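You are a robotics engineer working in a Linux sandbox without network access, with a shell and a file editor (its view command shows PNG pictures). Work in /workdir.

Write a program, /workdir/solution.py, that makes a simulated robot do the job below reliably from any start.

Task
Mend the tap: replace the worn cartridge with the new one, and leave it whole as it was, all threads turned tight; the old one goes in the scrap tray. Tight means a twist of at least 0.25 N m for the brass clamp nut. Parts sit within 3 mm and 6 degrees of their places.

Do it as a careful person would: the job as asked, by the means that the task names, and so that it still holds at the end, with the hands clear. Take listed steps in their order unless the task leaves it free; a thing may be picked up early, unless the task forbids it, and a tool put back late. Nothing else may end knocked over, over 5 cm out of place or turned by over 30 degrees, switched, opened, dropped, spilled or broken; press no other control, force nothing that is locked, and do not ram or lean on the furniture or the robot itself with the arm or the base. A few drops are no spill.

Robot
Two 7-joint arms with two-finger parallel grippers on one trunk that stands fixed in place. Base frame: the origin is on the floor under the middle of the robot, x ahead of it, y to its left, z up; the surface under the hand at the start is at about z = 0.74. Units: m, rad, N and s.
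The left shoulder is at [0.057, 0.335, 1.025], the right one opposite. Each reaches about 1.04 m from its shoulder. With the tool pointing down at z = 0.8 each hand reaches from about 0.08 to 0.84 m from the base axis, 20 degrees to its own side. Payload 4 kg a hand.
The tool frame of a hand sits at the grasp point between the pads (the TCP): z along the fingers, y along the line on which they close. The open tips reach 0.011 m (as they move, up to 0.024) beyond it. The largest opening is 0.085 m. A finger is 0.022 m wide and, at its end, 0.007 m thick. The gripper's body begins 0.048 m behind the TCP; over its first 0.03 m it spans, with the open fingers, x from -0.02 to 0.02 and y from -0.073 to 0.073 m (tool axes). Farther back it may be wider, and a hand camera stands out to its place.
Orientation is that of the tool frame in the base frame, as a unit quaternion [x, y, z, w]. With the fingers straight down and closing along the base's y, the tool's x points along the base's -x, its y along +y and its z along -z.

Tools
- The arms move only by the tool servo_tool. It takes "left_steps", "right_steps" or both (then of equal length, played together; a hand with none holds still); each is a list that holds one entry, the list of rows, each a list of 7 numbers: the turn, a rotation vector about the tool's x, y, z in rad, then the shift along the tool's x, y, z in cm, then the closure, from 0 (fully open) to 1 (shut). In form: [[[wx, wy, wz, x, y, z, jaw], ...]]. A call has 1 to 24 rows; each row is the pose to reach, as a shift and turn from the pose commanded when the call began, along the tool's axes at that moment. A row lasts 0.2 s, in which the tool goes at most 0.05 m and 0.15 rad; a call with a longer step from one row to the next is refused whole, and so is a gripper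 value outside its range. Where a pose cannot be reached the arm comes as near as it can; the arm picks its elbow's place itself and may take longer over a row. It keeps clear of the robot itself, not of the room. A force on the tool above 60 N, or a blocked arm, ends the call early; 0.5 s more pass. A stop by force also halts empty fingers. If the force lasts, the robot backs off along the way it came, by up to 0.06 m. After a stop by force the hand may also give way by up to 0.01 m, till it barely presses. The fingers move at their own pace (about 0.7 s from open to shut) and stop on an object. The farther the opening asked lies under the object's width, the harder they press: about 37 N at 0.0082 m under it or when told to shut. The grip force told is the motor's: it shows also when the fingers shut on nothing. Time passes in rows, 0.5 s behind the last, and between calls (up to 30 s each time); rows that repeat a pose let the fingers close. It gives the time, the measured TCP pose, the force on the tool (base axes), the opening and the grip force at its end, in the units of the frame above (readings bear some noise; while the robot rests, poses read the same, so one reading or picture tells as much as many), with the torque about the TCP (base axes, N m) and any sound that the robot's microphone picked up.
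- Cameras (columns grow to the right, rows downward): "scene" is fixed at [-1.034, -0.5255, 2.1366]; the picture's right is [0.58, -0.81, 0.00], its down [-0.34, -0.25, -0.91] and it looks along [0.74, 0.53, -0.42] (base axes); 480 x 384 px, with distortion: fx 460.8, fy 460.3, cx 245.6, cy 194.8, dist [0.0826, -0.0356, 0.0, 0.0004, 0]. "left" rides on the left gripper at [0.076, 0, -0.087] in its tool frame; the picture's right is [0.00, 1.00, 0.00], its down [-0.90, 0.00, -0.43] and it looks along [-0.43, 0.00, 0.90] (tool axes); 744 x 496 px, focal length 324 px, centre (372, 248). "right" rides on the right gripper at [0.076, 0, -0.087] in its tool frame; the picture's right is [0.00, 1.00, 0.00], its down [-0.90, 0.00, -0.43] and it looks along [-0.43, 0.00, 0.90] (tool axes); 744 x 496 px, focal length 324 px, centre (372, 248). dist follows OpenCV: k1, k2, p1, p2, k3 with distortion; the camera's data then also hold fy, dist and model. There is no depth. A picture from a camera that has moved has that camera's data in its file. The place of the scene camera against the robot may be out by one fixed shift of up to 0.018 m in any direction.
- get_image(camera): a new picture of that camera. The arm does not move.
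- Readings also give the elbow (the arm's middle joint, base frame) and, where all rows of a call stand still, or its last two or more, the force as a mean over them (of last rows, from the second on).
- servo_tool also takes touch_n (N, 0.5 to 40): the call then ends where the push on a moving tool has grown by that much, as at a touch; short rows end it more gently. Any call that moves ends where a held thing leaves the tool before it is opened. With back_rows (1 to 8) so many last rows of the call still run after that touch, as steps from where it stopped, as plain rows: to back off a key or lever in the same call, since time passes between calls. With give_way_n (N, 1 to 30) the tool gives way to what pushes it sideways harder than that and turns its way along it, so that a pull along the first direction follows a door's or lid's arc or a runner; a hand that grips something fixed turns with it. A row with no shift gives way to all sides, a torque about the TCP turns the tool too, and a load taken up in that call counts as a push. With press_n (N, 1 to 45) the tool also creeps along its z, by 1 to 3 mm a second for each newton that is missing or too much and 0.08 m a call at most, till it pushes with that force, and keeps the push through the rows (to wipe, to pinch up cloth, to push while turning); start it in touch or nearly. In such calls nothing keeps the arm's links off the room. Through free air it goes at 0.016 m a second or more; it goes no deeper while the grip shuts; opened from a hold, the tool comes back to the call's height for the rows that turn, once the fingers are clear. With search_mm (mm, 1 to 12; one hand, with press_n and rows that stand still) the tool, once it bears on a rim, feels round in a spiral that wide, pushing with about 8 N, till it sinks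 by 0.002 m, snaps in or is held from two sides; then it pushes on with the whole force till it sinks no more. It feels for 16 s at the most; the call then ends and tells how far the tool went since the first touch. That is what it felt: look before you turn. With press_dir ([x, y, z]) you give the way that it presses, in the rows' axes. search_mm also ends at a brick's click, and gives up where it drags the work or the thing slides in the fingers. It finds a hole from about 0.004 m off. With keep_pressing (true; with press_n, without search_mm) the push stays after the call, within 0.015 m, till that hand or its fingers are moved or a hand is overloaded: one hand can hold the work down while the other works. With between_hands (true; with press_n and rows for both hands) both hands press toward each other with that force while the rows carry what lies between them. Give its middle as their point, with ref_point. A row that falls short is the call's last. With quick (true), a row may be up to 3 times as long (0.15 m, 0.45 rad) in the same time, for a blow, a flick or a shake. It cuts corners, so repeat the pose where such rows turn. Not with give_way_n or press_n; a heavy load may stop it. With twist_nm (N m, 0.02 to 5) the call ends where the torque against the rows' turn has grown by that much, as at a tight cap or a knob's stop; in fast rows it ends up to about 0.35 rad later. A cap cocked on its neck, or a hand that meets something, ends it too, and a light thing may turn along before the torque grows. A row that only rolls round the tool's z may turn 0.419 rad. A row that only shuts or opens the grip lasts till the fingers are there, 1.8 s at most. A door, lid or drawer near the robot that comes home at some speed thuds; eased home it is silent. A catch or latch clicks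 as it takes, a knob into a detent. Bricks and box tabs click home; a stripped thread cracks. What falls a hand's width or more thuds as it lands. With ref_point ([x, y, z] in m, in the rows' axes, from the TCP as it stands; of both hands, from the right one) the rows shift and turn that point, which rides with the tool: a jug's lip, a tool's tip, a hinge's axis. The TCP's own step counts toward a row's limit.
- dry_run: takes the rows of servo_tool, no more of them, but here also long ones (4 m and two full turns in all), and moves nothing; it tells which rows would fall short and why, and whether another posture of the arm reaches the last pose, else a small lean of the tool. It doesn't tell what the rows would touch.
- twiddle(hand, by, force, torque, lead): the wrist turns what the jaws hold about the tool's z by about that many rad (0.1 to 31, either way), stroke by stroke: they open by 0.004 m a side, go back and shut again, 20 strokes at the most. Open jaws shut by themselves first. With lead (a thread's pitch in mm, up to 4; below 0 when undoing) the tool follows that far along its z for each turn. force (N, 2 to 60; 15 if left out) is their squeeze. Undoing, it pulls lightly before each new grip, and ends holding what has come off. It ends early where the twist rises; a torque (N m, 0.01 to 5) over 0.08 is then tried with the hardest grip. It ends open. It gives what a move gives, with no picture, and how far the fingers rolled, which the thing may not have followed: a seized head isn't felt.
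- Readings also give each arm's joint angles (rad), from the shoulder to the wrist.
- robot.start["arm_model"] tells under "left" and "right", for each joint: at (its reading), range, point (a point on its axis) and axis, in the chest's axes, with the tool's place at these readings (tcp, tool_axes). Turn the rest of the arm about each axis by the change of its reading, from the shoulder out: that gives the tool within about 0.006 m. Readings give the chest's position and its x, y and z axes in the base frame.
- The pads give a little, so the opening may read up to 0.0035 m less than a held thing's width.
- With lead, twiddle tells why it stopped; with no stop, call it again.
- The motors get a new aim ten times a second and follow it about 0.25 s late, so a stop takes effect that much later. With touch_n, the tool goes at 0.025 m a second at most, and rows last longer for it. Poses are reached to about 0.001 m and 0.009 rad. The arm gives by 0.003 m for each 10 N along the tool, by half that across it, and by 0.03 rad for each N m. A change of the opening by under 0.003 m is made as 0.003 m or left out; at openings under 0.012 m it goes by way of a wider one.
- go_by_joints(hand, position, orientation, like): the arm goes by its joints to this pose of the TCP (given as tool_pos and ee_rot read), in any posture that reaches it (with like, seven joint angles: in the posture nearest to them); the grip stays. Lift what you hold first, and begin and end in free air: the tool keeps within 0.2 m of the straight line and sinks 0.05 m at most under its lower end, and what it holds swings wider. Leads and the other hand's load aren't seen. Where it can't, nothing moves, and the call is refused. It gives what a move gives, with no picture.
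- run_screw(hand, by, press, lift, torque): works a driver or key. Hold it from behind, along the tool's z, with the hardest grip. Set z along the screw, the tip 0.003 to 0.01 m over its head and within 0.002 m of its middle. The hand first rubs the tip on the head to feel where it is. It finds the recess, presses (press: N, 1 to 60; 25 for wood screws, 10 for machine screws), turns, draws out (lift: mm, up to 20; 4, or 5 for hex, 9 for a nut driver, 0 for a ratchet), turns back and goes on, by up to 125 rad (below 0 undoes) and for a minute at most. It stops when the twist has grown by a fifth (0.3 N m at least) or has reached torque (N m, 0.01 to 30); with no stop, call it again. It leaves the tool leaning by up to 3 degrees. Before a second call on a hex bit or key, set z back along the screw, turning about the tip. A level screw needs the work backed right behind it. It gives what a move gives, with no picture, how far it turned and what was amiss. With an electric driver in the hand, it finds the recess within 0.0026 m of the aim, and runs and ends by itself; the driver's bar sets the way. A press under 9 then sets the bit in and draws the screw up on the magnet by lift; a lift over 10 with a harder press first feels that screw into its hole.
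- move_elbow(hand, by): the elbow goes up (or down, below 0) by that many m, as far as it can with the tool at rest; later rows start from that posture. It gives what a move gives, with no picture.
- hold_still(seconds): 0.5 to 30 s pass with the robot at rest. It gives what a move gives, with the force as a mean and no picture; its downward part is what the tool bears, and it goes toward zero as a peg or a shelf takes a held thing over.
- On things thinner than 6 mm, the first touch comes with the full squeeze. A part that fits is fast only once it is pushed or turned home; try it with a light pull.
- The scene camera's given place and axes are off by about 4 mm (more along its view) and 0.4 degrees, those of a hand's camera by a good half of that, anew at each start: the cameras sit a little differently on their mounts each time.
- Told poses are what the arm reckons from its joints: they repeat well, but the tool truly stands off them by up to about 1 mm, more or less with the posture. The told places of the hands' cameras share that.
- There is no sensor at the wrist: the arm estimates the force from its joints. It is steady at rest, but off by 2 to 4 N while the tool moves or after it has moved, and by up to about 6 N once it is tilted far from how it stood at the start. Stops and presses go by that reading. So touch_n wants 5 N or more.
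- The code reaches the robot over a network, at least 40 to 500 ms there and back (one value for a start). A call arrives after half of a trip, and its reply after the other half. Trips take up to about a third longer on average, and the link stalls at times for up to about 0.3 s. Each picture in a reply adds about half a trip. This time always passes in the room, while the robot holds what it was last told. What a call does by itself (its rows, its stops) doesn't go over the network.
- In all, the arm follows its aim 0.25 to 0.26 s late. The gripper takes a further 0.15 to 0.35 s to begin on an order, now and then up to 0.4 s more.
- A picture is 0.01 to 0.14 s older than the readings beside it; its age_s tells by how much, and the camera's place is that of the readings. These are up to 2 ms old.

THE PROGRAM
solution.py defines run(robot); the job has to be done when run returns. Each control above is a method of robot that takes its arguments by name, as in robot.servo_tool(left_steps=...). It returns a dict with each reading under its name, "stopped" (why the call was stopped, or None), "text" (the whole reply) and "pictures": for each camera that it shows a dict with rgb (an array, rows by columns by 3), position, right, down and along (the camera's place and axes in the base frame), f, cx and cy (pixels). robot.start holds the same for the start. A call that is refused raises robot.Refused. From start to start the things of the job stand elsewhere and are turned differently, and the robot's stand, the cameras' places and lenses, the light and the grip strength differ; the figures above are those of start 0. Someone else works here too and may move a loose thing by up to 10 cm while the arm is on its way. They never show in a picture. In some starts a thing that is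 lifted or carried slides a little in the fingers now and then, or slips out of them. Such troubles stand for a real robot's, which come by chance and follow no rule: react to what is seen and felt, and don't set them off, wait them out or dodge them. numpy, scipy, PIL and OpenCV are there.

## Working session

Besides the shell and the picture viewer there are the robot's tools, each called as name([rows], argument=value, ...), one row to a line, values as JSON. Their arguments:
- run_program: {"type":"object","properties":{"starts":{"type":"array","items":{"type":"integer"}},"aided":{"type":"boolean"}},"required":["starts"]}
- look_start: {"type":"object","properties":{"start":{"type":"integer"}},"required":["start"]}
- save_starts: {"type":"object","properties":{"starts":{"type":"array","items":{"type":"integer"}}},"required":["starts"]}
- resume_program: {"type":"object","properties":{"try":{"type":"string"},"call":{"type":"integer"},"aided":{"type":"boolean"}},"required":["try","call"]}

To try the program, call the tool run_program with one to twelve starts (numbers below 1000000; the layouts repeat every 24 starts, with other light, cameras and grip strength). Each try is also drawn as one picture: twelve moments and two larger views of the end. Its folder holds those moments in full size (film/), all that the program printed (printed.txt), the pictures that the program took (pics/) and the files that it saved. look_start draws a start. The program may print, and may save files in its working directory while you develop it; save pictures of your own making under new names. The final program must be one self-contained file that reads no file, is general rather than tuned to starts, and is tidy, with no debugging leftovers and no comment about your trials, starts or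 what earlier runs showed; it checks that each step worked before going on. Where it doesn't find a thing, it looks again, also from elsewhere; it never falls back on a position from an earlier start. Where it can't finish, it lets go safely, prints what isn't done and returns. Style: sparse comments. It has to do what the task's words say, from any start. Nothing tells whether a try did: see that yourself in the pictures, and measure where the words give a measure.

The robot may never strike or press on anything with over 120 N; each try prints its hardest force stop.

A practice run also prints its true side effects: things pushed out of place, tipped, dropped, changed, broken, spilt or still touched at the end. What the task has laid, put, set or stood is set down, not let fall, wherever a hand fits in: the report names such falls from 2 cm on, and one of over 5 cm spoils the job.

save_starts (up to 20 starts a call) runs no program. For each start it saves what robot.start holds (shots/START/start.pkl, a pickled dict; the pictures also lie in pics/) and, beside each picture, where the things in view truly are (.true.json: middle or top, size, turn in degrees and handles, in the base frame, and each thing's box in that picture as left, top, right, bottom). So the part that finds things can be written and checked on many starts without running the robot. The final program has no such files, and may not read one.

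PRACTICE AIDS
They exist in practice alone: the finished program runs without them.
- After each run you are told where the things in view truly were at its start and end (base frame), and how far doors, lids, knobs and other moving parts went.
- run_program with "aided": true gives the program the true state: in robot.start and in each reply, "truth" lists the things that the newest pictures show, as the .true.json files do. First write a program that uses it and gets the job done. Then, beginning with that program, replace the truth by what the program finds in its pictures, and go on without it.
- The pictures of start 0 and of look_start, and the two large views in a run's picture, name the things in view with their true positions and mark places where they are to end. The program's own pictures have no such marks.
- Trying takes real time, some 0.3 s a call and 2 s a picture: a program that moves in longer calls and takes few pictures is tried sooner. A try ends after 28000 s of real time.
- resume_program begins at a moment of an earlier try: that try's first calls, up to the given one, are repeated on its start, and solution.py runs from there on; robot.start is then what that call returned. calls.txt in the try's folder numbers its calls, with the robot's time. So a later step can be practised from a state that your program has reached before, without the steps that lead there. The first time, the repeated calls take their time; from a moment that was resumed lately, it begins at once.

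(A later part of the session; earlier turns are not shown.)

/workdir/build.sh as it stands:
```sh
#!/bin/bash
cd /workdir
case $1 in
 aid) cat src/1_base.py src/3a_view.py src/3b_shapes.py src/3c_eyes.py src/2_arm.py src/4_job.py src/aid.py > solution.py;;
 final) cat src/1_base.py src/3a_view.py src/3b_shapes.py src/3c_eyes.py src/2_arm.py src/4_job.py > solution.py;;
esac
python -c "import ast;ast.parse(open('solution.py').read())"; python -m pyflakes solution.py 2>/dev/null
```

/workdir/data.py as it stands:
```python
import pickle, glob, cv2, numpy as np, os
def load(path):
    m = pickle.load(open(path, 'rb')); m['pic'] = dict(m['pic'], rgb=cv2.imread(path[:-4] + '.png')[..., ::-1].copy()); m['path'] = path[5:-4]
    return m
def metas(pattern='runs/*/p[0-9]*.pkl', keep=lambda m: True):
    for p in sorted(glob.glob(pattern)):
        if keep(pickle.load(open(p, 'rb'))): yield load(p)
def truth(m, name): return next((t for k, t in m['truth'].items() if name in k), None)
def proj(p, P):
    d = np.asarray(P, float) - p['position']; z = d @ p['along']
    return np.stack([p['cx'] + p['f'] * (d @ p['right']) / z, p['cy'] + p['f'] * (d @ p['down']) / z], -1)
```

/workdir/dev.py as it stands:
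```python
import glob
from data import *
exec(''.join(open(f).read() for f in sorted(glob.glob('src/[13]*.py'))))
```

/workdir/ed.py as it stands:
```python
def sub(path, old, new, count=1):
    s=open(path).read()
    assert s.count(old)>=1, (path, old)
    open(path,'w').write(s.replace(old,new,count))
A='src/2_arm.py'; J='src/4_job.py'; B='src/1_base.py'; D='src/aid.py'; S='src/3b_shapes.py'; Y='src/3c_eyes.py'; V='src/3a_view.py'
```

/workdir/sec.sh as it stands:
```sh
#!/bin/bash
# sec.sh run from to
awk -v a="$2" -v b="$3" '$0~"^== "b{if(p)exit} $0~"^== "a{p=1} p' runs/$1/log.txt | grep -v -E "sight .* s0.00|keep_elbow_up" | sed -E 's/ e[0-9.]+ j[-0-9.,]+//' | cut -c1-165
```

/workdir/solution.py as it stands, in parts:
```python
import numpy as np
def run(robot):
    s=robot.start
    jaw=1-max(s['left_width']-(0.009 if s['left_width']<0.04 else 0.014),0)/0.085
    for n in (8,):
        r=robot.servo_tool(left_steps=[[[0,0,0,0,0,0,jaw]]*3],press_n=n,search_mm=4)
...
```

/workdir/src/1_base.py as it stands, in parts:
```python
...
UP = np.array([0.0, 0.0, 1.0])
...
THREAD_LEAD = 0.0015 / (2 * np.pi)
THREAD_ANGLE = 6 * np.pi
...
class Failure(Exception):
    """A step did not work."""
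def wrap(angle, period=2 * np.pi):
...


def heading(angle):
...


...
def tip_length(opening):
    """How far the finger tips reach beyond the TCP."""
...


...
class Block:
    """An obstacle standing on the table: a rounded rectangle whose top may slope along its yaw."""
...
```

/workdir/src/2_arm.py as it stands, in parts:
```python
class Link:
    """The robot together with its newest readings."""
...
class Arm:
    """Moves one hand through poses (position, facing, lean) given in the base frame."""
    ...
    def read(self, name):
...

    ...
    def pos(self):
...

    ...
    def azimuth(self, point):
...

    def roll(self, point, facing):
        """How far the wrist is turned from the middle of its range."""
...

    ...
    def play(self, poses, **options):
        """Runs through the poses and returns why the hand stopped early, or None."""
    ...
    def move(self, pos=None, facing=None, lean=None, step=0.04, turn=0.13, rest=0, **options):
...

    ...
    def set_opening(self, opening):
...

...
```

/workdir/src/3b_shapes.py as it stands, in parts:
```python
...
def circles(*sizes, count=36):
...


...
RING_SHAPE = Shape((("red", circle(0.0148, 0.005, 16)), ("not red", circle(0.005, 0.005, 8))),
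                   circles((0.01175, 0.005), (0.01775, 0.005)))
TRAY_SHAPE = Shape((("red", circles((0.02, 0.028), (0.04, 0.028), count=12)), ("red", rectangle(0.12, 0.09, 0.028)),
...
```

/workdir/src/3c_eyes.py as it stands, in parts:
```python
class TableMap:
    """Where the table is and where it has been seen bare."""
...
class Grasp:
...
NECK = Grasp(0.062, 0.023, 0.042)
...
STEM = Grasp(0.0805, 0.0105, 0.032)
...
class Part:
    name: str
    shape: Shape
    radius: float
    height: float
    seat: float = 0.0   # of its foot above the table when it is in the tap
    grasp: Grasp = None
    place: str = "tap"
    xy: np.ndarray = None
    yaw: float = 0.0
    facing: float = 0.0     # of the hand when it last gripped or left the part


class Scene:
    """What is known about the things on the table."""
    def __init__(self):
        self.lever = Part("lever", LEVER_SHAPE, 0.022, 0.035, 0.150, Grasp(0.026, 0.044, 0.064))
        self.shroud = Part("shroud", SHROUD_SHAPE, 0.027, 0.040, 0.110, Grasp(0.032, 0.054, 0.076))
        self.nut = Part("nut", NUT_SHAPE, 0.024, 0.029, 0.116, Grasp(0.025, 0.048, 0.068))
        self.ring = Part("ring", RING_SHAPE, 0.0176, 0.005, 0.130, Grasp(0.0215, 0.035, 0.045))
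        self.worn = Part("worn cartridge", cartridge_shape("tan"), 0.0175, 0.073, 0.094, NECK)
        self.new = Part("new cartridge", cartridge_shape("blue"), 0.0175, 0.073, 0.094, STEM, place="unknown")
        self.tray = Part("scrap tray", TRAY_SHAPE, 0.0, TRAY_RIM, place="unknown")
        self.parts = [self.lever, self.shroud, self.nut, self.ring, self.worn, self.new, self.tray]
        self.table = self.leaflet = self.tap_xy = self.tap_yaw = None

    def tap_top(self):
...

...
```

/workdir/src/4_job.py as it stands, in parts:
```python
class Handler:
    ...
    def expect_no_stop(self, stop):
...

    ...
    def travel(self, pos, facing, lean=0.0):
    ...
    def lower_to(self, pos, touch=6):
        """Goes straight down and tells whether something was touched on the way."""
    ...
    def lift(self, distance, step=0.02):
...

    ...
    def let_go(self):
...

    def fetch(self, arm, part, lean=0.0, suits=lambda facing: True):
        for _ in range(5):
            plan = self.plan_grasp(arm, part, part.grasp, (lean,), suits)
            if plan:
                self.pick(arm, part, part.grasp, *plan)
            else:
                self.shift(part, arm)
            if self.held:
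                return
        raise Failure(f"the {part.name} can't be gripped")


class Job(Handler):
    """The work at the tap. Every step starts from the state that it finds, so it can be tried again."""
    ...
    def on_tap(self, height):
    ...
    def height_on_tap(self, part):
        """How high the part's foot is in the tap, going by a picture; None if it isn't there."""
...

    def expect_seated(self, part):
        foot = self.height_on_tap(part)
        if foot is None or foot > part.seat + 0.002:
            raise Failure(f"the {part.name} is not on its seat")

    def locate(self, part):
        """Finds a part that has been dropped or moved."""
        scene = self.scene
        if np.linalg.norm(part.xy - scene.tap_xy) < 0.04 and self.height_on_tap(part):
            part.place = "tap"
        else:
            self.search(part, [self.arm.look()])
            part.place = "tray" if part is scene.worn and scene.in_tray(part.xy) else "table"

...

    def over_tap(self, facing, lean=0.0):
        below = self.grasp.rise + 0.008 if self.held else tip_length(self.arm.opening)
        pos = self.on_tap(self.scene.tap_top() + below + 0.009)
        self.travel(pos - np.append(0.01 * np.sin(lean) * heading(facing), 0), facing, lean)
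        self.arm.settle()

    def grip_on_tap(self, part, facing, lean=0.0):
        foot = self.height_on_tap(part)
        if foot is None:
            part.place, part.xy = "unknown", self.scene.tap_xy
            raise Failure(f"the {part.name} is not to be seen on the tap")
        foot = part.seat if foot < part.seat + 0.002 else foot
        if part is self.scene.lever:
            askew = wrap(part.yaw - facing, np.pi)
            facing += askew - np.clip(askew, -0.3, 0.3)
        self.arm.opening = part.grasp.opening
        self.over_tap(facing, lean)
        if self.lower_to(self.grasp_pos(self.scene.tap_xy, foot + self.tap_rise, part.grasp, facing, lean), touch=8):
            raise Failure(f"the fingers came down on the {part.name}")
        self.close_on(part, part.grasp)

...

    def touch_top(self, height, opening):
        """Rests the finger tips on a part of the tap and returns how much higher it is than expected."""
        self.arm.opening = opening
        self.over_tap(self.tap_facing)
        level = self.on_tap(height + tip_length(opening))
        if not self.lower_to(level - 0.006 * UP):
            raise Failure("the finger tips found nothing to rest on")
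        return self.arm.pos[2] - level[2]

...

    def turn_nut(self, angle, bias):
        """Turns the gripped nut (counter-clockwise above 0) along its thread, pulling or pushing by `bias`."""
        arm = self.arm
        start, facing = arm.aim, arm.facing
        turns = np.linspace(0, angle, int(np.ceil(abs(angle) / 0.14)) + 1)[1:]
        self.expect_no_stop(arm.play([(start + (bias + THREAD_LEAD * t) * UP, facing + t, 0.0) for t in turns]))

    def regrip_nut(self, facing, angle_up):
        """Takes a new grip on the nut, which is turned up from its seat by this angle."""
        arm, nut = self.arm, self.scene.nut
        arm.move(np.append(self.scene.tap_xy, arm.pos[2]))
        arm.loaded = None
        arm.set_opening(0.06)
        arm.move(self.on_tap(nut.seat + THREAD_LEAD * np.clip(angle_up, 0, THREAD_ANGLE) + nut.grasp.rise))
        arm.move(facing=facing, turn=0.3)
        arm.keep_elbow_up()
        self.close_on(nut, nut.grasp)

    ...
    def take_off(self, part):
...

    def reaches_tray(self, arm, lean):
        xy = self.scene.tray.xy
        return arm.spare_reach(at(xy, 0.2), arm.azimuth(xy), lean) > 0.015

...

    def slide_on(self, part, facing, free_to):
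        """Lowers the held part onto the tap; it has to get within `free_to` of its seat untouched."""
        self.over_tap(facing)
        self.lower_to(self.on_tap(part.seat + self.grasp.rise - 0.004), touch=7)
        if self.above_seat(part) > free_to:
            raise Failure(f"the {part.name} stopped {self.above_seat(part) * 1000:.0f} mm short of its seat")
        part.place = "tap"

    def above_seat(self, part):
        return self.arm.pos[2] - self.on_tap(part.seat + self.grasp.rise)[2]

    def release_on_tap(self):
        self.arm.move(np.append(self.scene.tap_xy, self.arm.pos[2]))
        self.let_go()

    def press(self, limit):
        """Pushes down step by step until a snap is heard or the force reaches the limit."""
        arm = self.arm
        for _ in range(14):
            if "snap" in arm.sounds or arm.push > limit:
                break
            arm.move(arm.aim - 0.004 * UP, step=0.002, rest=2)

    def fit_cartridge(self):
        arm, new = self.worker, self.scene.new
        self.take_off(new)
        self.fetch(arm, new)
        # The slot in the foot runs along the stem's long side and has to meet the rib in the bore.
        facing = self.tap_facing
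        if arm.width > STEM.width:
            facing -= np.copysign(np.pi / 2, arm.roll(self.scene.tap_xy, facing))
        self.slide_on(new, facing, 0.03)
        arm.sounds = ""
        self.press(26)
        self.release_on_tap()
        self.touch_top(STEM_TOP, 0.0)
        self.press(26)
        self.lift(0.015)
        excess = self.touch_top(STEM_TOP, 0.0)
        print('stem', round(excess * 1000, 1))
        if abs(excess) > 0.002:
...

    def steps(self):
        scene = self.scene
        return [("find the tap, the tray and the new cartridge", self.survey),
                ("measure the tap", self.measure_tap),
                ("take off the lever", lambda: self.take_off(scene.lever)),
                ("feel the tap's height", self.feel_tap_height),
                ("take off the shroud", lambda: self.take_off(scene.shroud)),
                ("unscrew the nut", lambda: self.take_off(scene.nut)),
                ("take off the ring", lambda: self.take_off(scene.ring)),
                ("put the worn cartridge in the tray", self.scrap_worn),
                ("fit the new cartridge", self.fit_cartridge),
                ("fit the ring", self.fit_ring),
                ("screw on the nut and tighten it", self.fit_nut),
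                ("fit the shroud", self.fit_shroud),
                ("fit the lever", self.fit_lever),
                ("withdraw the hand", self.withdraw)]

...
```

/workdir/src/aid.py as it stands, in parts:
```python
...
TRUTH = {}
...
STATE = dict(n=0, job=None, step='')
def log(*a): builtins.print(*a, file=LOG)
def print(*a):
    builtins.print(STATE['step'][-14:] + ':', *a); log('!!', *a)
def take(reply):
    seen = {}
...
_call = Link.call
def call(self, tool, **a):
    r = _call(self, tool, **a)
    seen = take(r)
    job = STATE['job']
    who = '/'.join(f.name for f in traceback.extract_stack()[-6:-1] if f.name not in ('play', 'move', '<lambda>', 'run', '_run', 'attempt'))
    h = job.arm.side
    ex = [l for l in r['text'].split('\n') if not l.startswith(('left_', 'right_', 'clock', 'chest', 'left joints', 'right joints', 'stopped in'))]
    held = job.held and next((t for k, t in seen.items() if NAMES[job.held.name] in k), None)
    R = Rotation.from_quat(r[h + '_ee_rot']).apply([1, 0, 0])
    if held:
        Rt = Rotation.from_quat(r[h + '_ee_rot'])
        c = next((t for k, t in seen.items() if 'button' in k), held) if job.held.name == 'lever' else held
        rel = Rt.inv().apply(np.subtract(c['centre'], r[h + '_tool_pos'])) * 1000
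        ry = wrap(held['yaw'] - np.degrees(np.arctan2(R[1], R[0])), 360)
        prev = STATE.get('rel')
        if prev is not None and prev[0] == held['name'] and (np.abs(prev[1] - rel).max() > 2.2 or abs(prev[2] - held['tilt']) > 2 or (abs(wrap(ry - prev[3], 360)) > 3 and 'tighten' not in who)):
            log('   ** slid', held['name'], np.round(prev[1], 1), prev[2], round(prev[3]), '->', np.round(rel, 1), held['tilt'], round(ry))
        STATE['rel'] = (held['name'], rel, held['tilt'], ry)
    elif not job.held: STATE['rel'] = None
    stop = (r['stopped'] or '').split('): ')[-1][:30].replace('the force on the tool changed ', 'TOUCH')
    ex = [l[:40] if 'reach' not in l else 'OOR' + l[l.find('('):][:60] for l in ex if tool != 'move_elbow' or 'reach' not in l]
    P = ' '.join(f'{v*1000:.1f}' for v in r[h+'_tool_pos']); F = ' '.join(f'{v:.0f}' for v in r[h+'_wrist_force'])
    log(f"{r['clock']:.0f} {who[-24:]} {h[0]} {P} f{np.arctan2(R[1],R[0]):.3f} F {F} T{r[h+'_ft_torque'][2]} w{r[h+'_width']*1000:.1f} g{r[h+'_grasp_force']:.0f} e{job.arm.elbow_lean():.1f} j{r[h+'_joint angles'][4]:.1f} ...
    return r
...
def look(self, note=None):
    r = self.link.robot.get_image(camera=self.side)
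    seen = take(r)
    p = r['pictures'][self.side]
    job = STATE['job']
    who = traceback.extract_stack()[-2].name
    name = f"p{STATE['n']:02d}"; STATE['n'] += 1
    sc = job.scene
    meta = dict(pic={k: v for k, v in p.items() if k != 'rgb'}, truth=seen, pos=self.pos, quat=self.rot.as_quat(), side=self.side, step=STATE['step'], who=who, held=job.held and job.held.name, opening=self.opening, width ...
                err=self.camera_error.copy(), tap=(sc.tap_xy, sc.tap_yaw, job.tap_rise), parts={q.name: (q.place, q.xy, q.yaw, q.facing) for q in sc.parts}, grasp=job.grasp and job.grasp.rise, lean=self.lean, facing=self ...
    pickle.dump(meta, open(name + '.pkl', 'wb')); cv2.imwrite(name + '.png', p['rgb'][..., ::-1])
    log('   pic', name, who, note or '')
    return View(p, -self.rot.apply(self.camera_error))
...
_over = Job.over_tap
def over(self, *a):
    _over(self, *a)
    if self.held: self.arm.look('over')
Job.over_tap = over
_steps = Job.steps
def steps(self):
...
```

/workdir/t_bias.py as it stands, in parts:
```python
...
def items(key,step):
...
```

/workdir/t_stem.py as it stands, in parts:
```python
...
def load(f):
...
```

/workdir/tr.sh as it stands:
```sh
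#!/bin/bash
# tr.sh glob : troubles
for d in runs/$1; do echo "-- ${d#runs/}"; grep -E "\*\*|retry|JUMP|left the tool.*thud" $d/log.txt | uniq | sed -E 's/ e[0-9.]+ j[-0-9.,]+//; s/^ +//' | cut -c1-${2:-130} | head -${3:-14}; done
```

```bash
cd /workdir && python - <<'E'
from ed import *
sub(S,'circles((0.01175, 0.005), (0.01775, 0.005)))','circles((0.01175, 0.0033), (0.01775, 0.0033)))')
sub(Y,'''    grasp: Grasp = None
''','''    grasp: Grasp = None
    ledge: tuple = None     # height above its foot and opening at which the finger tips rest on it
''')
sub(Y,'Grasp(0.026, 0.044, 0.064))','Grasp(0.026, 0.044, 0.064), (0.024, 0.023))')
sub(Y,'Grasp(0.032, 0.054, 0.076))','Grasp(0.032, 0.054, 0.076), (0.04, 0.033))')
sub(Y,'Grasp(0.025, 0.048, 0.068))','Grasp(0.025, 0.048, 0.068), (0.029, 0.028))')
sub(Y,'Grasp(0.0215, 0.035, 0.045))','Grasp(0.0215, 0.035, 0.045), (0.005, 0.028))')
sub(Y,'0.094, NECK)','0.094, NECK, (0.073, 0.0))')
sub(Y,'0.094, STEM, place="unknown")','0.094, STEM, (0.073, 0.0), "unknown")')
s=open(J).read()
a=s.index('    def touch_top(self'); b=s.index('    def turn_nut(self')
s=s[:a]+'''    def touch_top(self, part):
        """Rests the finger tips on a part in the tap and returns how far it stands above its seat."""
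        height, self.arm.opening = part.ledge
        level = self.on_tap(part.seat + height + tip_length(self.arm.opening))
        if np.linalg.norm(self.arm.aim - level) > 0.012:
            self.over_tap(self.tap_facing)
        if not self.lower_to(level - 0.004 * UP):
            raise Failure(f"the finger tips did not find the {part.name}")
        return self.arm.pos[2] - level[2]

    def feel_tap_height(self):
        self.tap_rise += self.touch_top(self.scene.worn)
        self.lift(0.015)

'''+s[b:]
a=s.index('    def slide_on(self'); b=s.index('    def steps(self')
s=s[:a]+'''    def slide_on(self, part, facing, free_to):
        """Lowers the held part onto the tap until it is within `free_to` of its seat."""
        arm = self.arm
        self.over_tap(facing)
        seated = self.on_tap(part.seat + self.grasp.rise)
        self.lower_to(seated - 0.006 * UP, touch=7)
        if arm.pos[2] - seated[2] > free_to:
            arm.play([(arm.aim, arm.facing, 0.0)] * 3, press_n=8, search_mm=5)
            self.expect_no_stop(None)
            print('searched', part.name, np.round((arm.pos - seated) * 1000, 1))
        if arm.pos[2] - seated[2] > free_to:
            raise Failure(f"the {part.name} stopped {(arm.pos[2] - seated[2]) * 1000:.0f} mm short of its seat")
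        part.place = "tap"

    def release_on_tap(self):
        self.arm.move(np.append(self.arm.aim[:2], self.arm.pos[2]))
        self.let_go()

    def press(self, limit):
        """Pushes down step by step until a snap is heard or the force reaches the limit."""
        arm = self.arm
        arm.sounds = ""
        for _ in range(14):
            if "snap" in arm.sounds or arm.push > limit:
                break
            arm.move(arm.aim - 0.004 * UP, step=0.002, rest=2)

    def expect_seated(self, part):
        self.arm.move(np.append(self.scene.tap_xy, self.arm.pos[2] + 0.008), step=0.01)
        excess = self.touch_top(part)
        print('seat', part.name, round(excess * 1000, 1))
        self.lift(0.01, step=0.01)
        if abs(excess) > 0.0018:
            raise Failure(f"the {part.name} is not on its seat")

    def press_home(self, part, force):
        """The pads would slip along a part, so it is pushed home with the finger tips."""
        self.release_on_tap()
        self.touch_top(part)
        self.press(force)
        self.expect_seated(part)

    def fit_cartridge(self):
        arm, new = self.worker, self.scene.new
        self.fetch(arm, new)
        # The slot in the foot runs along the stem's long side and has to meet the rib in the bore.
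        facing = self.tap_facing
        if arm.width > STEM.width:
            facing -= np.copysign(np.pi / 2, arm.roll(self.scene.tap_xy, facing))
        self.slide_on(new, facing, 0.028)
        self.press(24)
        self.press_home(new, 26)

    def fit_ring(self):
        ring = self.scene.ring
        self.fetch(self.worker, ring)
        self.slide_on(ring, self.tap_facing, 0.008)
        self.press_home(ring, 10)

    def tighten(self):
        """Turns on until the pads slip on the knurl; returns the twist that the nut then bears."""
        arm, twists = self.arm, []
        for _ in range(16):
            self.expect_no_stop(arm.move(facing=arm.facing - 0.1, rest=2))
            twists.append(arm.twist)
        self.release_on_tap()
        return np.mean(sorted(twists)[-3:]) - arm.twist

    def fit_nut(self):
        arm, nut, stroke = self.worker, self.scene.nut, 2.62
        self.fetch(arm, nut)
        start = arm.azimuth(self.scene.tap_xy) + stroke / 2
        self.slide_on(nut, start, THREAD_LEAD * THREAD_ANGLE + 0.005)
        for count in range(7):
            self.regrip_nut(start, THREAD_ANGLE - stroke * count)
            self.turn_nut(-stroke, -0.0005 if count else -0.002)
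        for _ in range(4):
            self.regrip_nut(start, 0.0)
            twist = self.tighten()
            if twist > 0.35:
                self.touch_top(nut)
                return self.expect_seated(nut)
        raise Failure("the nut did not get tight")

    def snap_home(self, part):
        self.press_home(part, 48)
        if "snap" not in self.arm.sounds:
            raise Failure(f"the {part.name} did not snap home")

    def fit_shroud(self):
        shroud = self.scene.shroud
        self.fetch(self.worker, shroud)
        self.slide_on(shroud, self.tap_facing, 0.008)
        self.snap_home(shroud)

    def fit_lever(self):
        scene, lever = self.scene, self.scene.lever
        self.fetch(self.worker, lever,
                   suits=lambda facing: abs(self.worker.roll(scene.tap_xy, facing + scene.tap_yaw - lever.yaw)) < 2.0)
        self.slide_on(lever, lever.facing + scene.tap_yaw - lever.yaw, 0.008)
        self.snap_home(lever)
        if self.height_on_tap(lever) is None or abs(wrap(lever.yaw - scene.tap_yaw)) > np.radians(5):
            raise Failure("the lever does not point along the spout")

'''+s[b:]
a=s.index('    def expect_seated(self, part):\n        foot'); b=s.index('    def locate(self')
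s=s[:a]+s[b:]
s=s.replace('''        arm.move(np.append(self.scene.tap_xy, arm.pos[2]))
        arm.loaded = None
        arm.set_opening(0.06)''','''        arm.move(np.append(arm.aim[:2], arm.pos[2]))
        arm.loaded = None
        arm.set_opening(0.06)''')
s=s.replace('''    def reaches_tray(self''','''    def fetch(self, arm, part, lean=0.0, suits=lambda facing: True):
        self.take_off(part)
        super().fetch(arm, part, lean, suits)

    def reaches_tray(self''')
open(J,'w').write(s)

s=open(D).read()
a=s.index('_steps = Job.steps')
s=s[:a]+'''RESUME = None
HOOK = {}
def save_state(job, index):
    robot, views, reading = job.link.robot, job.start_views, job.link.reading
    job.link.robot = job.start_views = job.link.reading = None
    def plain(o): return {k: v for k, v in vars(o).items() if k not in ('shape', 'shapes', 'grasp', 'link', 'loaded', 'ledge', 'falls')}
    sc = job.scene
    pickle.dump(dict(arms=[plain(a) for a in job.arms], arm=job.arms.index(job.arm), worker=job.arms.index(job.worker), parts=[plain(p) for p in sc.parts], table=vars(sc.table), leaflet=sc.leaflet and vars(sc.leaflet), tap=(sc.tap_xy, sc.tap_yaw, job.tap_facing, job.tap_rise), truth=TRUTH), open(f'state{index}.pkl', 'wb'))
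    job.link.robot, job.start_views, job.link.reading = robot, views, reading
def load_state(robot, blob):
    st = pickle.loads(blob); job = Job.__new__(Job); job.link = Link(robot); job.scene = sc = Scene(); job.grasp = None; job.start_views = []
    job.arms = [Arm.__new__(Arm) for a in st['arms']]
    for a, d in zip(job.arms, st['arms']): vars(a).update({'bank': 0.0, **d}); a.link = job.link; a.loaded = None
    job.arm, job.worker = job.arms[st['arm']], job.arms[st['worker']]
    for p, d in zip(sc.parts, st['parts']): vars(p).update({k: d[k] for k in ('place', 'xy', 'yaw', 'facing')})
    sc.table = TableMap.__new__(TableMap); vars(sc.table).update(st['table']); sc.leaflet = st['leaflet'] and Block(**st['leaflet'])
    sc.tap_xy, sc.tap_yaw, job.tap_facing, job.tap_rise = st['tap']; TRUTH.update(st['truth'])
    return job
_steps = Job.steps
def steps(self):
    STATE['job'] = self; take(self.link.robot.start)
    def named(index, name, step):
        def go():
            first = STATE['step'] != name
            STATE['step'] = name; log('==', name, 'state', index, 'call', STATE.get('calls', 0))
            if first and index > 1: save_state(self, index)
            if first and index in HOOK: HOOK[index](self)
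            step()
            if 'measure' in name: log('   tap', np.round(self.scene.tap_xy * 1000, 1), np.degrees(self.scene.tap_yaw) + 90, np.round(self.arm.camera_error * 1000, 1))
        return go
    return [(n, named(i, n, s)) for i, (n, s) in enumerate(_steps(self))]
Job.steps = steps
'''
s=s.replace("    r = _call(self, tool, **a)\n","    STATE['calls'] = STATE.get('calls', 0) + 1\n    r = _call(self, tool, **a)\n")
s=s.replace("    r = self.link.robot.get_image(camera=self.side)\n","    STATE['calls'] = STATE.get('calls', 0) + 1\n    r = self.link.robot.get_image(camera=self.side)\n")
s=s.replace("    builtins.print(STATE['step'][-14:] + ':', *a); log('!!', *a)","    log('!!', *a)\n    if a[0] not in ('seat', 'searched'): builtins.print(STATE['step'][-14:] + ':', *a)")
open(D,'w').write(s)
E
cat > exp.sh <<'E'
#!/bin/bash
# exp.sh run state script.py : build a resume experiment; script defines experiment(job)
./build.sh aid
python - "$@" <<'P'
import sys,zlib,re
run,idx,script=sys.argv[1:4]
blob=open(f'runs/{run}/state{idx}.pkl','rb').read()
open('solution.py','a').write(f"\nimport zlib\nBLOB={zlib.compress(blob)!r}\n"+open(script).read()+f"\ndef run(robot):\n    job=load_state(robot,zlib.decompress(BLOB)); STATE['job']=job; STATE['step']='exp'; experiment(job)\n")
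print(next(l for l in open(f'runs/{run}/log.txt') if f'state {idx} ' in l))
P
E
chmod +x exp.sh; ./build.sh aid
```

```text
(no output)
```

run_program(starts=[17,18,19,20,21,22,23,3], aided=true)

```text
start 17: the program ran to its end; ended at 325 s after 176 calls; force stops 0; side effects: none; picture: runs/044_start17/film.png
truly, at the start (base frame, m): new cartridge middle [0.525, 0.115, 0.777], turned -153.0 degrees; chrome shroud middle [0.645, 0.15, 0.87], turned -90.0 degrees; tap lever middle [0.606, 0.15, 0.908], turned -90.0 degrees; scrap tray top [0.577, -0.105, 0.744], turned -12.0 degrees; scrap tray middle [0.577, -0.105, 0.754], turned -12.0 degrees
truly, at the end (base frame, m): new cartridge middle [0.525, 0.115, 0.777], turned -153.0 degrees; red thrust ring middle [0.566, 0.032, 0.742], turned -108.0 degrees; brass clamp nut middle [0.477, 0.217, 0.754], turned -142.0 degrees; chrome shroud middle [0.47, 0.024, 0.76], turned -90.0 degrees; tap lever middle [0.597, 0.297, 0.758], turned -90.0 degrees; worn cartridge middle [0.577, -0.106, 0.781], turned -113.0 degrees; scrap tray top [0.577, -0.105, 0.744], turned -12.0 degrees
 new cartridge: retry: the fingers came down on something beside the new cartridge
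 new cartridge: retry: the fingers came down on something beside the new cartridge
 new cartridge: retry: the fingers came down on something beside the new cartridge
 new cartridge: retry: the fingers came down on something beside the new cartridge
 new cartridge: retry: the fingers came down on something beside the new cartridge
 new cartridge: retry: the fingers came down on something beside the new cartridge
 new cartridge: Could not fit the new cartridge: the fingers came down on something beside the new cartridge.
 new cartridge: Not done: fit the new cartridge; fit the ring; screw on the nut and tighten it; fit the shroud; fit the lever; withdraw the hand.

start 18: the program ran to its end; ended at 588 s after 336 calls; force stops 0; side effects: none; picture: runs/044_start18/film.png
truly, at the start (base frame, m): new cartridge middle [0.736, -0.114, 0.777], turned -95.0 degrees; chrome shroud middle [0.645, 0.15, 0.87], turned -90.0 degrees; tap lever middle [0.606, 0.15, 0.908], turned -90.0 degrees; hot and cold button middle [0.645, 0.15, 0.92], turned -90.0 degrees; scrap tray top [0.525, -0.037, 0.744], turned 93.0 degrees; scrap tray middle [0.525, -0.037, 0.754], turned 93.0 degrees
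truly, at the end (base frame, m): new cartridge middle [0.645, 0.15, 0.871], turned -90.0 degrees; red thrust ring middle [0.646, 0.15, 0.873], turned 120.0 degrees; brass clamp nut middle [0.471, 0.208, 0.754], turned -143.0 degrees; chrome shroud middle [0.486, 0.096, 0.76], turned -90.0 degrees; tap lever middle [0.575, 0.295, 0.758], turned -90.0 degrees; hot and cold button middle [0.614, 0.295, 0.77], turned -90.0 degrees; worn cartridge middle [0.525, -0.036, 0.781], turned -112.0 degrees; scrap tray top [0.525, -0.037, 0.744], turned 93.0 degrees
fit the ring: retry: the finger tips did not find the ring
fit the ring: retry: the finger tips did not find the ring
fit the ring: retry: the finger tips did not find the ring
fit the ring: retry: the finger tips did not find the ring
fit the ring: retry: the finger tips did not find the ring
fit the ring: retry: the finger tips did not find the ring
fit the ring: Could not fit the ring: the finger tips did not find the ring.
fit the ring: Not done: fit the ring; screw on the nut and tighten it; fit the shroud; fit the lever; withdraw the hand.

start 19: the program ran to its end; ended at 523 s after 320 calls; force stops 0; side effects: none; picture: runs/044_start19/film.png
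truly, at the start (base frame, m): new cartridge middle [0.438, -0.058, 0.777], turned -110.0 degrees; chrome shroud middle [0.555, -0.1, 0.87], turned 90.0 degrees; tap lever middle [0.594, -0.1, 0.908], turned 90.0 degrees; hot and cold button middle [0.555, -0.1, 0.92], turned 90.0 degrees; scrap tray top [0.647, 0.061, 0.744], turned 90.0 degrees; tap leaflet middle [0.349, -0.319, 0.873], turned 97.0 degrees; scrap tray middle [0.647, 0.061, 0.754], turned 90.0 degrees
truly, at the end (base frame, m): new cartridge middle [0.555, -0.099, 0.871], turned -89.0 degrees; brass clamp nut middle [0.367, 0.017, 0.754], turned 37.0 degrees; chrome shroud middle [0.479, 0.041, 0.76], turned 90.0 degrees; tap lever middle [0.597, -0.242, 0.758], turned 99.0 degrees; hot and cold button middle [0.558, -0.247, 0.77], turned 99.0 degrees; worn cartridge middle [0.647, 0.063, 0.781], turned 100.0 degrees; scrap tray top [0.647, 0.061, 0.744], turned 90.0 degrees; tap leaflet middle [0.349, -0.319, 0.873], turned 97.0 degrees
fit the ring: retry: the finger tips did not find the ring
fit the ring: retry: the finger tips did not find the ring
fit the ring: retry: the finger tips did not find the ring
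fit the ring: retry: the finger tips did not find the ring
fit the ring: retry: the finger tips did not find the ring
fit the ring: retry: the finger tips did not find the ring
fit the ring: Could not fit the ring: the finger tips did not find the ring.
fit the ring: Not done: fit the ring; screw on the nut and tighten it; fit the shroud; fit the lever; withdraw the hand.

start 20: the program ran to its end; ended at 530 s after 321 calls; force stops 0; side effects: none; picture: runs/044_start20/film.png
truly, at the start (base frame, m): new cartridge middle [0.757, 0.209, 0.777], turned 3.0 degrees; chrome shroud middle [0.645, 0.25, 0.87], turned -90.0 degrees; tap lever middle [0.606, 0.25, 0.908], turned -90.0 degrees; hot and cold button middle [0.645, 0.25, 0.92], turned -90.0 degrees; scrap tray top [0.593, 0.038, 0.744], turned -65.0 degrees; scrap tray middle [0.593, 0.038, 0.754], turned -65.0 degrees
truly, at the end (base frame, m): new cartridge middle [0.646, 0.249, 0.871], turned -90.0 degrees; red thrust ring middle [0.646, 0.25, 0.873], turned -45.0 degrees; brass clamp nut middle [0.469, 0.304, 0.754], turned -145.0 degrees; chrome shroud middle [0.502, 0.16, 0.76], turned -89.0 degrees; tap lever middle [0.568, 0.398, 0.758], turned -88.0 degrees; hot and cold button middle [0.607, 0.4, 0.77], turned -88.0 degrees; worn cartridge middle [0.59, 0.039, 0.781], turned -111.0 degrees; scrap tray top [0.593, 0.038, 0.744], turned -65.0 degrees
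fit the ring: retry: the finger tips did not find the ring
fit the ring: retry: the finger tips did not find the ring
fit the ring: retry: the finger tips did not find the ring
fit the ring: retry: the finger tips did not find the ring
fit the ring: retry: the finger tips did not find the ring
fit the ring: retry: the finger tips did not find the ring
fit the ring: Could not fit the ring: the finger tips did not find the ring.
fit the ring: Not done: fit the ring; screw on the nut and tighten it; fit the shroud; fit the lever; withdraw the hand.

start 21: the program ran to its end; ended at 695 s after 328 calls; force stops 0; side effects: none; picture: runs/044_start21/film.png
truly, at the start (base frame, m): new cartridge middle [0.568, 0.17, 0.777], turned 177.0 degrees; chrome shroud middle [0.645, 0.1, 0.87], turned -90.0 degrees; tap lever middle [0.606, 0.1, 0.908], turned -90.0 degrees; hot and cold button middle [0.645, 0.1, 0.92], turned -90.0 degrees; scrap tray top [0.541, -0.092, 0.744], turned 174.0 degrees; scrap tray middle [0.541, -0.092, 0.754], turned 174.0 degrees
truly, at the end (base frame, m): new cartridge middle [0.646, 0.099, 0.871], turned 89.0 degrees; red thrust ring middle [0.646, 0.099, 0.873], turned -143.0 degrees; brass clamp nut middle [0.469, 0.153, 0.754], turned -144.0 degrees; chrome shroud middle [0.486, 0.04, 0.76], turned -90.0 degrees; tap lever middle [0.599, 0.259, 0.758], turned -94.0 degrees; hot and cold button middle [0.638, 0.257, 0.77], turned -94.0 degrees; worn cartridge middle [0.542, -0.095, 0.781], turned -110.0 degrees; scrap tray top [0.541, -0.092, 0.744], turned 174.0 degrees
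fit the ring: retry: the finger tips did not find the ring
fit the ring: retry: the finger tips did not find the ring
fit the ring: retry: the finger tips did not find the ring
fit the ring: retry: the finger tips did not find the ring
fit the ring: retry: the finger tips did not find the ring
fit the ring: retry: the finger tips did not find the ring
fit the ring: Could not fit the ring: the finger tips did not find the ring.
fit the ring: Not done: fit the ring; screw on the nut and tighten it; fit the shroud; fit the lever; withdraw the hand.

start 22: the program ran to its end; ended at 329 s after 151 calls; force stops 1, the hardest at 60 N; side effects: tp nut is still touched; tp shroud is still touched; picture: runs/044_start22/film.png
truly, at the start (base frame, m): new cartridge middle [0.665, 0.046, 0.777], turned 78.0 degrees; chrome shroud middle [0.645, 0.2, 0.87], turned -90.0 degrees; tap lever middle [0.606, 0.2, 0.908], turned -90.0 degrees; hot and cold button middle [0.645, 0.2, 0.92], turned -90.0 degrees; scrap tray top [0.622, -0.184, 0.744], turned -56.0 degrees
truly, at the end (base frame, m): new cartridge middle [0.665, 0.046, 0.777], turned 78.0 degrees; brass clamp nut middle [0.529, 0.06, 0.809], turned -153.0 degrees; chrome shroud middle [0.531, 0.078, 0.768], turned 137.0 degrees; tap lever middle [0.598, 0.345, 0.758], turned -90.0 degrees; worn cartridge middle [0.646, 0.2, 0.871], turned -90.0 degrees; scrap tray top [0.622, -0.184, 0.744], turned -56.0 degrees; scrap tray middle [0.622, -0.184, 0.754], turned -56.0 degrees
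off the shroud: retry: the shroud left the fingers
nscrew the nut: retry: something is in the way of the nut
nscrew the nut: retry: something is in the way of the nut
nscrew the nut: retry: something is in the way of the nut
nscrew the nut: retry: something is in the way of the nut
nscrew the nut: retry: something is in the way of the nut
nscrew the nut: retry: something is in the way of the nut
nscrew the nut: Could not unscrew the nut: something is in the way of the nut.
nscrew the nut: Not done: unscrew the nut; take off the ring; put the worn cartridge in the tray; fit the new cartridge; fit the ring; screw on the nut and tighten it; fit the shroud; fit the lever; withdraw the hand.
nscrew the nut: retry: the nut is still in the hand
nscrew the nut: retry: something is in the way of the nut
nscrew the nut: retry: something is in the way of the nut
nscrew the nut: retry: something is in the way of the nut
nscrew the nut: retry: stopped in row 3 (left hand): the force on the tool passed its limit at 60 N (the readings are from after the stop); the commanded pose is now the measured one
nscrew the nut: retry: something is in the way of the nut

start 23: the program ran to its end; ended at 737 s after 361 calls; force stops 0; side effects: none; picture: runs/044_start23/film.png
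truly, at the start (base frame, m): new cartridge middle [0.584, -0.112, 0.777], turned -146.0 degrees; chrome shroud middle [0.645, 0.05, 0.87], turned -90.0 degrees; tap lever middle [0.606, 0.05, 0.908], turned -90.0 degrees; hot and cold button middle [0.645, 0.05, 0.92], turned -90.0 degrees; scrap tray top [0.788, -0.256, 0.744], turned -94.0 degrees
truly, at the end (base frame, m): new cartridge middle [0.645, 0.049, 0.871], turned -90.0 degrees; red thrust ring middle [0.644, 0.05, 0.873], turned -45.0 degrees; brass clamp nut middle [0.488, 0.127, 0.754], turned 3.0 degrees; chrome shroud middle [0.503, -0.04, 0.76], turned -90.0 degrees; tap lever middle [0.583, 0.207, 0.758], turned -99.0 degrees; hot and cold button middle [0.622, 0.201, 0.77], turned -99.0 degrees; worn cartridge middle [0.79, -0.257, 0.781], turned -105.0 degrees; scrap tray top [0.788, -0.256, 0.744], turned -94.0 degrees
nscrew the nut: retry: the nut left the fingers
nscrew the nut: retry: the nut left the fingers
fit the ring: retry: the finger tips did not find the ring
fit the ring: retry: the finger tips did not find the ring
fit the ring: retry: the finger tips did not find the ring
fit the ring: retry: the finger tips did not find the ring
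fit the ring: retry: the finger tips did not find the ring
fit the ring: retry: the finger tips did not find the ring
fit the ring: Could not fit the ring: the finger tips did not find the ring.
fit the ring: Not done: fit the ring; screw on the nut and tighten it; fit the shroud; fit the lever; withdraw the hand.

start 3: the program ran to its end; ended at 588 s after 331 calls; force stops 0; side effects: none; picture: runs/044_start3/film.png
truly, at the start (base frame, m): new cartridge middle [0.608, 0.054, 0.777], turned -75.0 degrees; chrome shroud middle [0.695, 0.15, 0.87], turned -90.0 degrees; tap lever middle [0.656, 0.15, 0.908], turned -90.0 degrees; hot and cold button middle [0.695, 0.15, 0.92], turned -90.0 degrees; scrap tray top [0.494, 0.024, 0.744], turned 114.0 degrees; scrap tray middle [0.494, 0.024, 0.754], turned 114.0 degrees
truly, at the end (base frame, m): new cartridge middle [0.696, 0.15, 0.871], turned -90.0 degrees; red thrust ring middle [0.695, 0.149, 0.873], turned -28.0 degrees; brass clamp nut middle [0.518, 0.208, 0.754], turned -144.0 degrees; chrome shroud middle [0.599, 0.392, 0.76], turned -90.0 degrees; tap lever middle [0.608, 0.296, 0.758], turned -90.0 degrees; hot and cold button middle [0.648, 0.296, 0.77], turned -90.0 degrees; worn cartridge middle [0.492, 0.026, 0.781], turned -112.0 degrees; scrap tray top [0.494, 0.024, 0.744], turned 114.0 degrees
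fit the ring: retry: the finger tips did not find the ring
fit the ring: retry: the finger tips did not find the ring
fit the ring: retry: the finger tips did not find the ring
fit the ring: retry: the finger tips did not find the ring
fit the ring: retry: the finger tips did not find the ring
fit the ring: retry: the finger tips did not find the ring
fit the ring: Could not fit the ring: the finger tips did not find the ring.
fit the ring: Not done: fit the ring; screw on the nut and tighten it; fit the shroud; fit the lever; withdraw the hand.
```

```bash
cd /workdir; ./sec.sh 044_start18 "fit the ring" zzz | sed -n 10,20p; echo; ./sec.sh 044_start17 "fit the new" zzz | head -9; echo; grep -A12 -B4 -m1 "retry: the shroud left" runs/044_start22/log.txt | grep -v keep_elbow | sed -E 's/ e[0-9.]+ j[-0-9.,]+//' | cut -c1-175; ./tr.sh '044_start2[23]' 150 12; grep -h "seat \|searched" runs/044*/log.txt | grep '!!' | tr '\n' ' '
```

```text
365 _on/over/over_tap/travel l 645.9 151.0 945.7 f0.010 F -2 -1 1 T0.11 w34.8 g44  head pan, tilt: [-0.003, 0.826] |d thrust 645 151 z922 y-113 t0
366 over/over_tap/settle l 645.1 151.1 946.4 f0.010 F 0 0 0 T-0.05 w34.8 g45  head pan, tilt: [-0.003, 0.826] |d thrust 644 150 z923 y-113 t0
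   pic p22 over over
369 t_ring/slide_on/lower_to l 645.8 150.7 893.1 f0.010 F 1 -1 2 T0.02 w34.8 g46 TOUCH head pan, tilt: [-0.003, 0.826] |d thrust 645 150 z870 y-113 t0
370 ress_home/release_on_tap l 645.8 150.7 893.1 f0.010 F 3 -1 1 T0.03 w34.8 g45  head pan, tilt: [-0.003, 0.826] |d thrust 645 150 z870 y-113 t0
371 n_tap/let_go/set_opening l 644.6 150.4 893.1 f0.010 F 0 0 0 T-0.08 w45.5 g0  head pan, tilt: [-0.003, 0.826] 
373 _home/touch_top/lower_to l 644.8 150.4 895.5 f0.010 F 0 0 1 T-0.08 w34.8 g32  head pan, tilt: [-0.003, 0.826] 
!! retry: the finger tips did not find the ring
374 recover/set_opening l 644.9 150.6 894.2 f0.010 F -0 1 1 T-0.1 w44.7 g0  head pan, tilt: [-0.003, 0.826] 
376 recover/lift l 645.4 151.0 945.4 f0.010 F 0 -0 1 T0.05 w44.7 g0  head pan, tilt: [-0.003, 0.826] 
== fit the ring state 9 call 194

== fit the new cartridge state 8 call 133
278 fetch/fetch/pick/travel l 528.4 113.2 850.5 f0.647 F -0 -0 0 T-0.19 w32.3 g0  
   pic p17 pick 
   fit new cartridge [527.4 115.4] 29.2 s0.47 |new cart 525 115 z740 y-153 t0
281 fetch/fetch/pick l 527.5 115.4 850.6 f0.505 F -1 -0 0 T0.02 w32.3 g0  
282 fetch/pick/lower_to l 528.0 114.4 851.1 f0.505 F -1 -1 1 T-0.07 w32.3 g0 TOUCH 
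!! retry: the fingers came down on something beside the new cartridge
283 recover/set_opening l 528.0 114.5 851.1 f0.505 F -0 -1 0 T-0.08 w42.2 g0  
285 recover/lift l 527.3 115.3 901.4 f0.505 F -0 -0 1 T-0.15 w42.2 g0  

   sight new cartridge True s0.45 [662.  47.]  |new cart 665 46 z740 y78 t0
   sight scrap tray True s0.36 [ 609. -162.] JUMP |scrap tr 622 -184 z740 y-56 t0
   ** slid chrome shroud [-3.4 -0.2 16.1] 0 -77 -> [-5.5 19.9 45.4] 58 -141
115 off/park/set_down/travel l 522.0 97.4 815.1 f-0.222 F -0 0 2 T-0.09 w52.8 g0  |chrome s 535 74 z735 y-154 t58
!! retry: the shroud left the fingers
   ** changed |chrome s 535 74 z735 y-154 t58 -> |chrome s 524 67 z731 y105 t90
116 recover/set_opening l 521.7 97.4 815.3 f-0.222 F -0 0 1 T-0.06 w76.4 g0  
119 recover/lift l 521.9 97.3 865.0 f-0.222 F -1 -0 -0 T-0.15 w76.4 g0  
   pic p09 locate 
   sight shroud False s0.23 |chrome s 524 66 z730 y105 t90
123 genexpr>/lookouts/travel l 522.3 97.0 1040.3 f-0.472 F -1 -2 1 T-0.18 w85.2 g0  
   pic p10 lookouts 
   sight shroud True s0.35 [632. 339.] JUMP |chrome s 524 66 z730 y105 t90
== take off the shroud state 4 call 48
== unscrew the nut state 5 call 48
126 n_tap/look_at_tap/travel l 645.8 199.8 956.4 f0.002 F -0 -1 0 T-0.21 w85.2 g0  
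   pic p11 look_at_tap 
-- 044_start22
sight scrap tray True s0.36 [ 609. -162.] JUMP |scrap tr 622 -184 z740 y-56 t0
** slid chrome shroud [-3.4 -0.2 16.1] 0 -77 -> [-5.5 19.9 45.4] 58 -141
!! retry: the shroud left the fingers
** changed |chrome s 535 74 z735 y-154 t58 -> |chrome s 524 67 z731 y105 t90
sight shroud True s0.35 [632. 339.] JUMP |chrome s 524 66 z730 y105 t90
** slid brass clamp nut [ 1.1 -0.2 11.4] 0 -132 -> [ 1.1 -0.2 11.3] 0 -127
!! retry: something is in the way of the nut
** slid brass clamp nut [ 0.4 -0.6  9.8] 3 -126 -> [-1.  -1.1  9. ] 10 -125
!! retry: something is in the way of the nut
** changed |chrome s 531 60 z729 y105 t90 -> |chrome s 526 79 z739 y-75 t90
** slid brass clamp nut [-0.7 -0.  10.6] 11 -124 -> [-0.3 -0.1  9.2] 7 -123
** slid brass clamp nut [-0.3 -0.1  9.2] 7 -123 -> [ 0.6 -0.3  7.1] 2 -123
-- 044_start23
** slid brass clamp nut [ 0.1 -0.5 11.8] 0 -121 -> [ 1.4 -0.1 57.9] 0 -122
!! retry: the nut left the fingers
** slid brass clamp nut [ 1.1 -0.  12.9] 2 26 -> [ 2.3  0.5 76.8] 0 28
!! retry: the nut left the fingers
!! retry: the finger tips did not find the ring
** slid red thrust ring [ 0.3 -0.5 21. ] 0 -62 -> [ 0.9 -0.2 21.3] 0 -75
!! retry: the finger tips did not find the ring
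** slid red thrust ring [ 0.8 -0.1 19.9] 0 -75 -> [ 0.6 -1.1 16.6] 0 -75
** changed |d thrust 423 40 z745 y-101 t0 -> |d thrust 423 40 z740 y-101 t0
!! retry: the finger tips did not find the ring
** slid red thrust ring [ 0.8 -0.3 22. ] 0 -63 -> [ 0.5 -0.2 21.9] 0 -85
!! retry: the finger tips did not find the ring
!! seat new cartridge -0.2 !! seat new cartridge -0.1 !! seat new cartridge 0.0 !! seat new cartridge 0.4 !! seat new cartridge 0.1 !! seat new cartridge 0.1 
```

```bash
cd /workdir && awk '$2>279 && $2<284' runs/044_start17/calls.txt; grep -E "lower_to.*TOUCH" runs/044_start17/log.txt | tail -6 | cut -c1-120; python - <<'E'
from ed import *
sub(J,'''        height, self.arm.opening = part.ledge
        level = self.on_tap(part.seat + height + tip_length(self.arm.opening))
        if np.linalg.norm(self.arm.aim - level) > 0.012:
            self.over_tap(self.tap_facing)
''','''        height, opening = part.ledge
        level = self.on_tap(part.seat + height + tip_length(opening))
        if self.arm.opening != opening:
            self.over_tap(self.tap_facing, opening=opening)
''')
sub(J,'''    def over_tap(self, facing, lean=0.0):
        below = self.grasp.rise + 0.008 if self.held else tip_length(self.arm.opening)
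        pos = self.on_tap(self.scene.tap_top() + below + 0.009)
        self.travel(pos - np.append(0.01 * np.sin(lean) * heading(facing), 0), facing, lean)
''','''    def over_tap(self, facing, lean=0.0, opening=None):
        below = self.grasp.rise + 0.008 if self.held else tip_length(0.012)
        pos = self.on_tap(self.scene.tap_top() + below + 0.009)
        self.travel(pos - np.append(0.01 * np.sin(lean) * heading(facing), 0), facing, lean)
        if opening is not None:
            self.arm.set_opening(opening)
''')
sub(J,'''        self.arm.opening = part.grasp.opening
        self.over_tap(facing, lean)
''','''        self.over_tap(facing, lean, part.grasp.opening)
''')
sub(D,'''def over(self, *a):
    _over(self, *a)''','''def over(self, *a, **k):
    _over(self, *a, **k)''')
sub(D,"'clock', 'chest',","'clock', 'chest', 'head',")
E
cat > solution.py <<'E'
import numpy as np
def run(robot):
    s=robot.start
    jaw=1-0.032/0.085
    def go(z,**k):
        r=robot.servo_tool(left_steps=[[[0,0,0,0,0,z/2,jaw],[0,0,0,0,0,z,jaw]]],**k)
        print(z,k,r['left_tool_pos'],r['left_wrist_force'],r['stopped'],r['left_joint angles'],r['left_elbow'])
    print(s['left_tool_pos'],s['left_joint angles'])
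    go(3,touch_n=8); go(1,touch_n=8); go(1,touch_n=12); go(-2)
    cv=robot.get_image(camera='scene')
E
```

```text
135 279.3 s move_elbow
136 279.4 s get_image
137 280.6 s servo_tool
138 281.8 s servo_tool
139 283.0 s servo_tool
282 fetch/pick/lower_to l 528.0 114.4 851.1 f0.505 F -1 -1 1 T-0.07 w32.3 g0 e0.1 j-0.2,0.9,-0.8 TOUCH 
290 fetch/pick/lower_to l 526.3 115.3 850.3 f0.438 F -1 0 2 T-0.09 w32.3 g0 e0.1 j-0.2,0.9,-0.7 TOUCH 
297 fetch/pick/lower_to l 525.6 114.1 841.6 f0.495 F -2 0 0 T-0.21 w32.3 g0 e0.1 j-0.2,0.9,-0.8 TOUCH 
305 fetch/pick/lower_to l 527.5 115.6 851.3 f0.462 F -1 0 1 T-0.16 w31.7 g0 e0.1 j-0.2,0.9,-0.8 TOUCH 
313 fetch/pick/lower_to l 526.4 115.2 850.6 f0.436 F -3 2 2 T0.11 w32.0 g2 e0.1 j-0.2,0.9,-0.7 TOUCH 
321 fetch/pick/lower_to l 528.4 115.4 851.4 f0.448 F -1 0 4 T-0.19 w32.0 g0 e0.1 j-0.2,0.9,-0.7 TOUCH 
```

```bash
cd /workdir && cat > t_spout.py <<'E'
from dev import *
ims=[]
for f in ('runs/044_start17/p17.pkl','runs/038_start4/p22.pkl','runs/044_start17/p03.pkl','runs/044_start17/p16.pkl'):
    m=load(f); p=m['pic']; im=p['rgb'][...,::-1].copy(); im=cv2.resize(im,None,fx=2,fy=2,interpolation=cv2.INTER_CUBIC)
    xy,yaw=m['tap'][:2]; h=heading(yaw); n=np.array([-h[1],h[0]])
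    def poly(l0,l1,w,z,c):
        P=[at(xy+h*a+n*b,z) for a,b in ((l0,w),(l1,w),(l1,-w),(l0,-w))]
        cv2.polylines(im,[np.int32(proj(p,P)*2)],True,c,1)
    poly(0.03,0.106,0.016,0.09,(0,255,255)); poly(-0.045,0.045,0.06,0.008,(255,0,255))
    c=np.int32(proj(p,at(xy+0.05*h,0.06))*2); c=np.clip(c,(330,300),(1488-330,992-300)); ims.append(im[c[1]-300:c[1]+300,c[0]-330:c[0]+330])
cv2.imwrite('v/a.png',np.vstack([np.hstack(ims[:2]),np.hstack(ims[2:])]))
E
python t_spout.py
```

```text
(no output)
```

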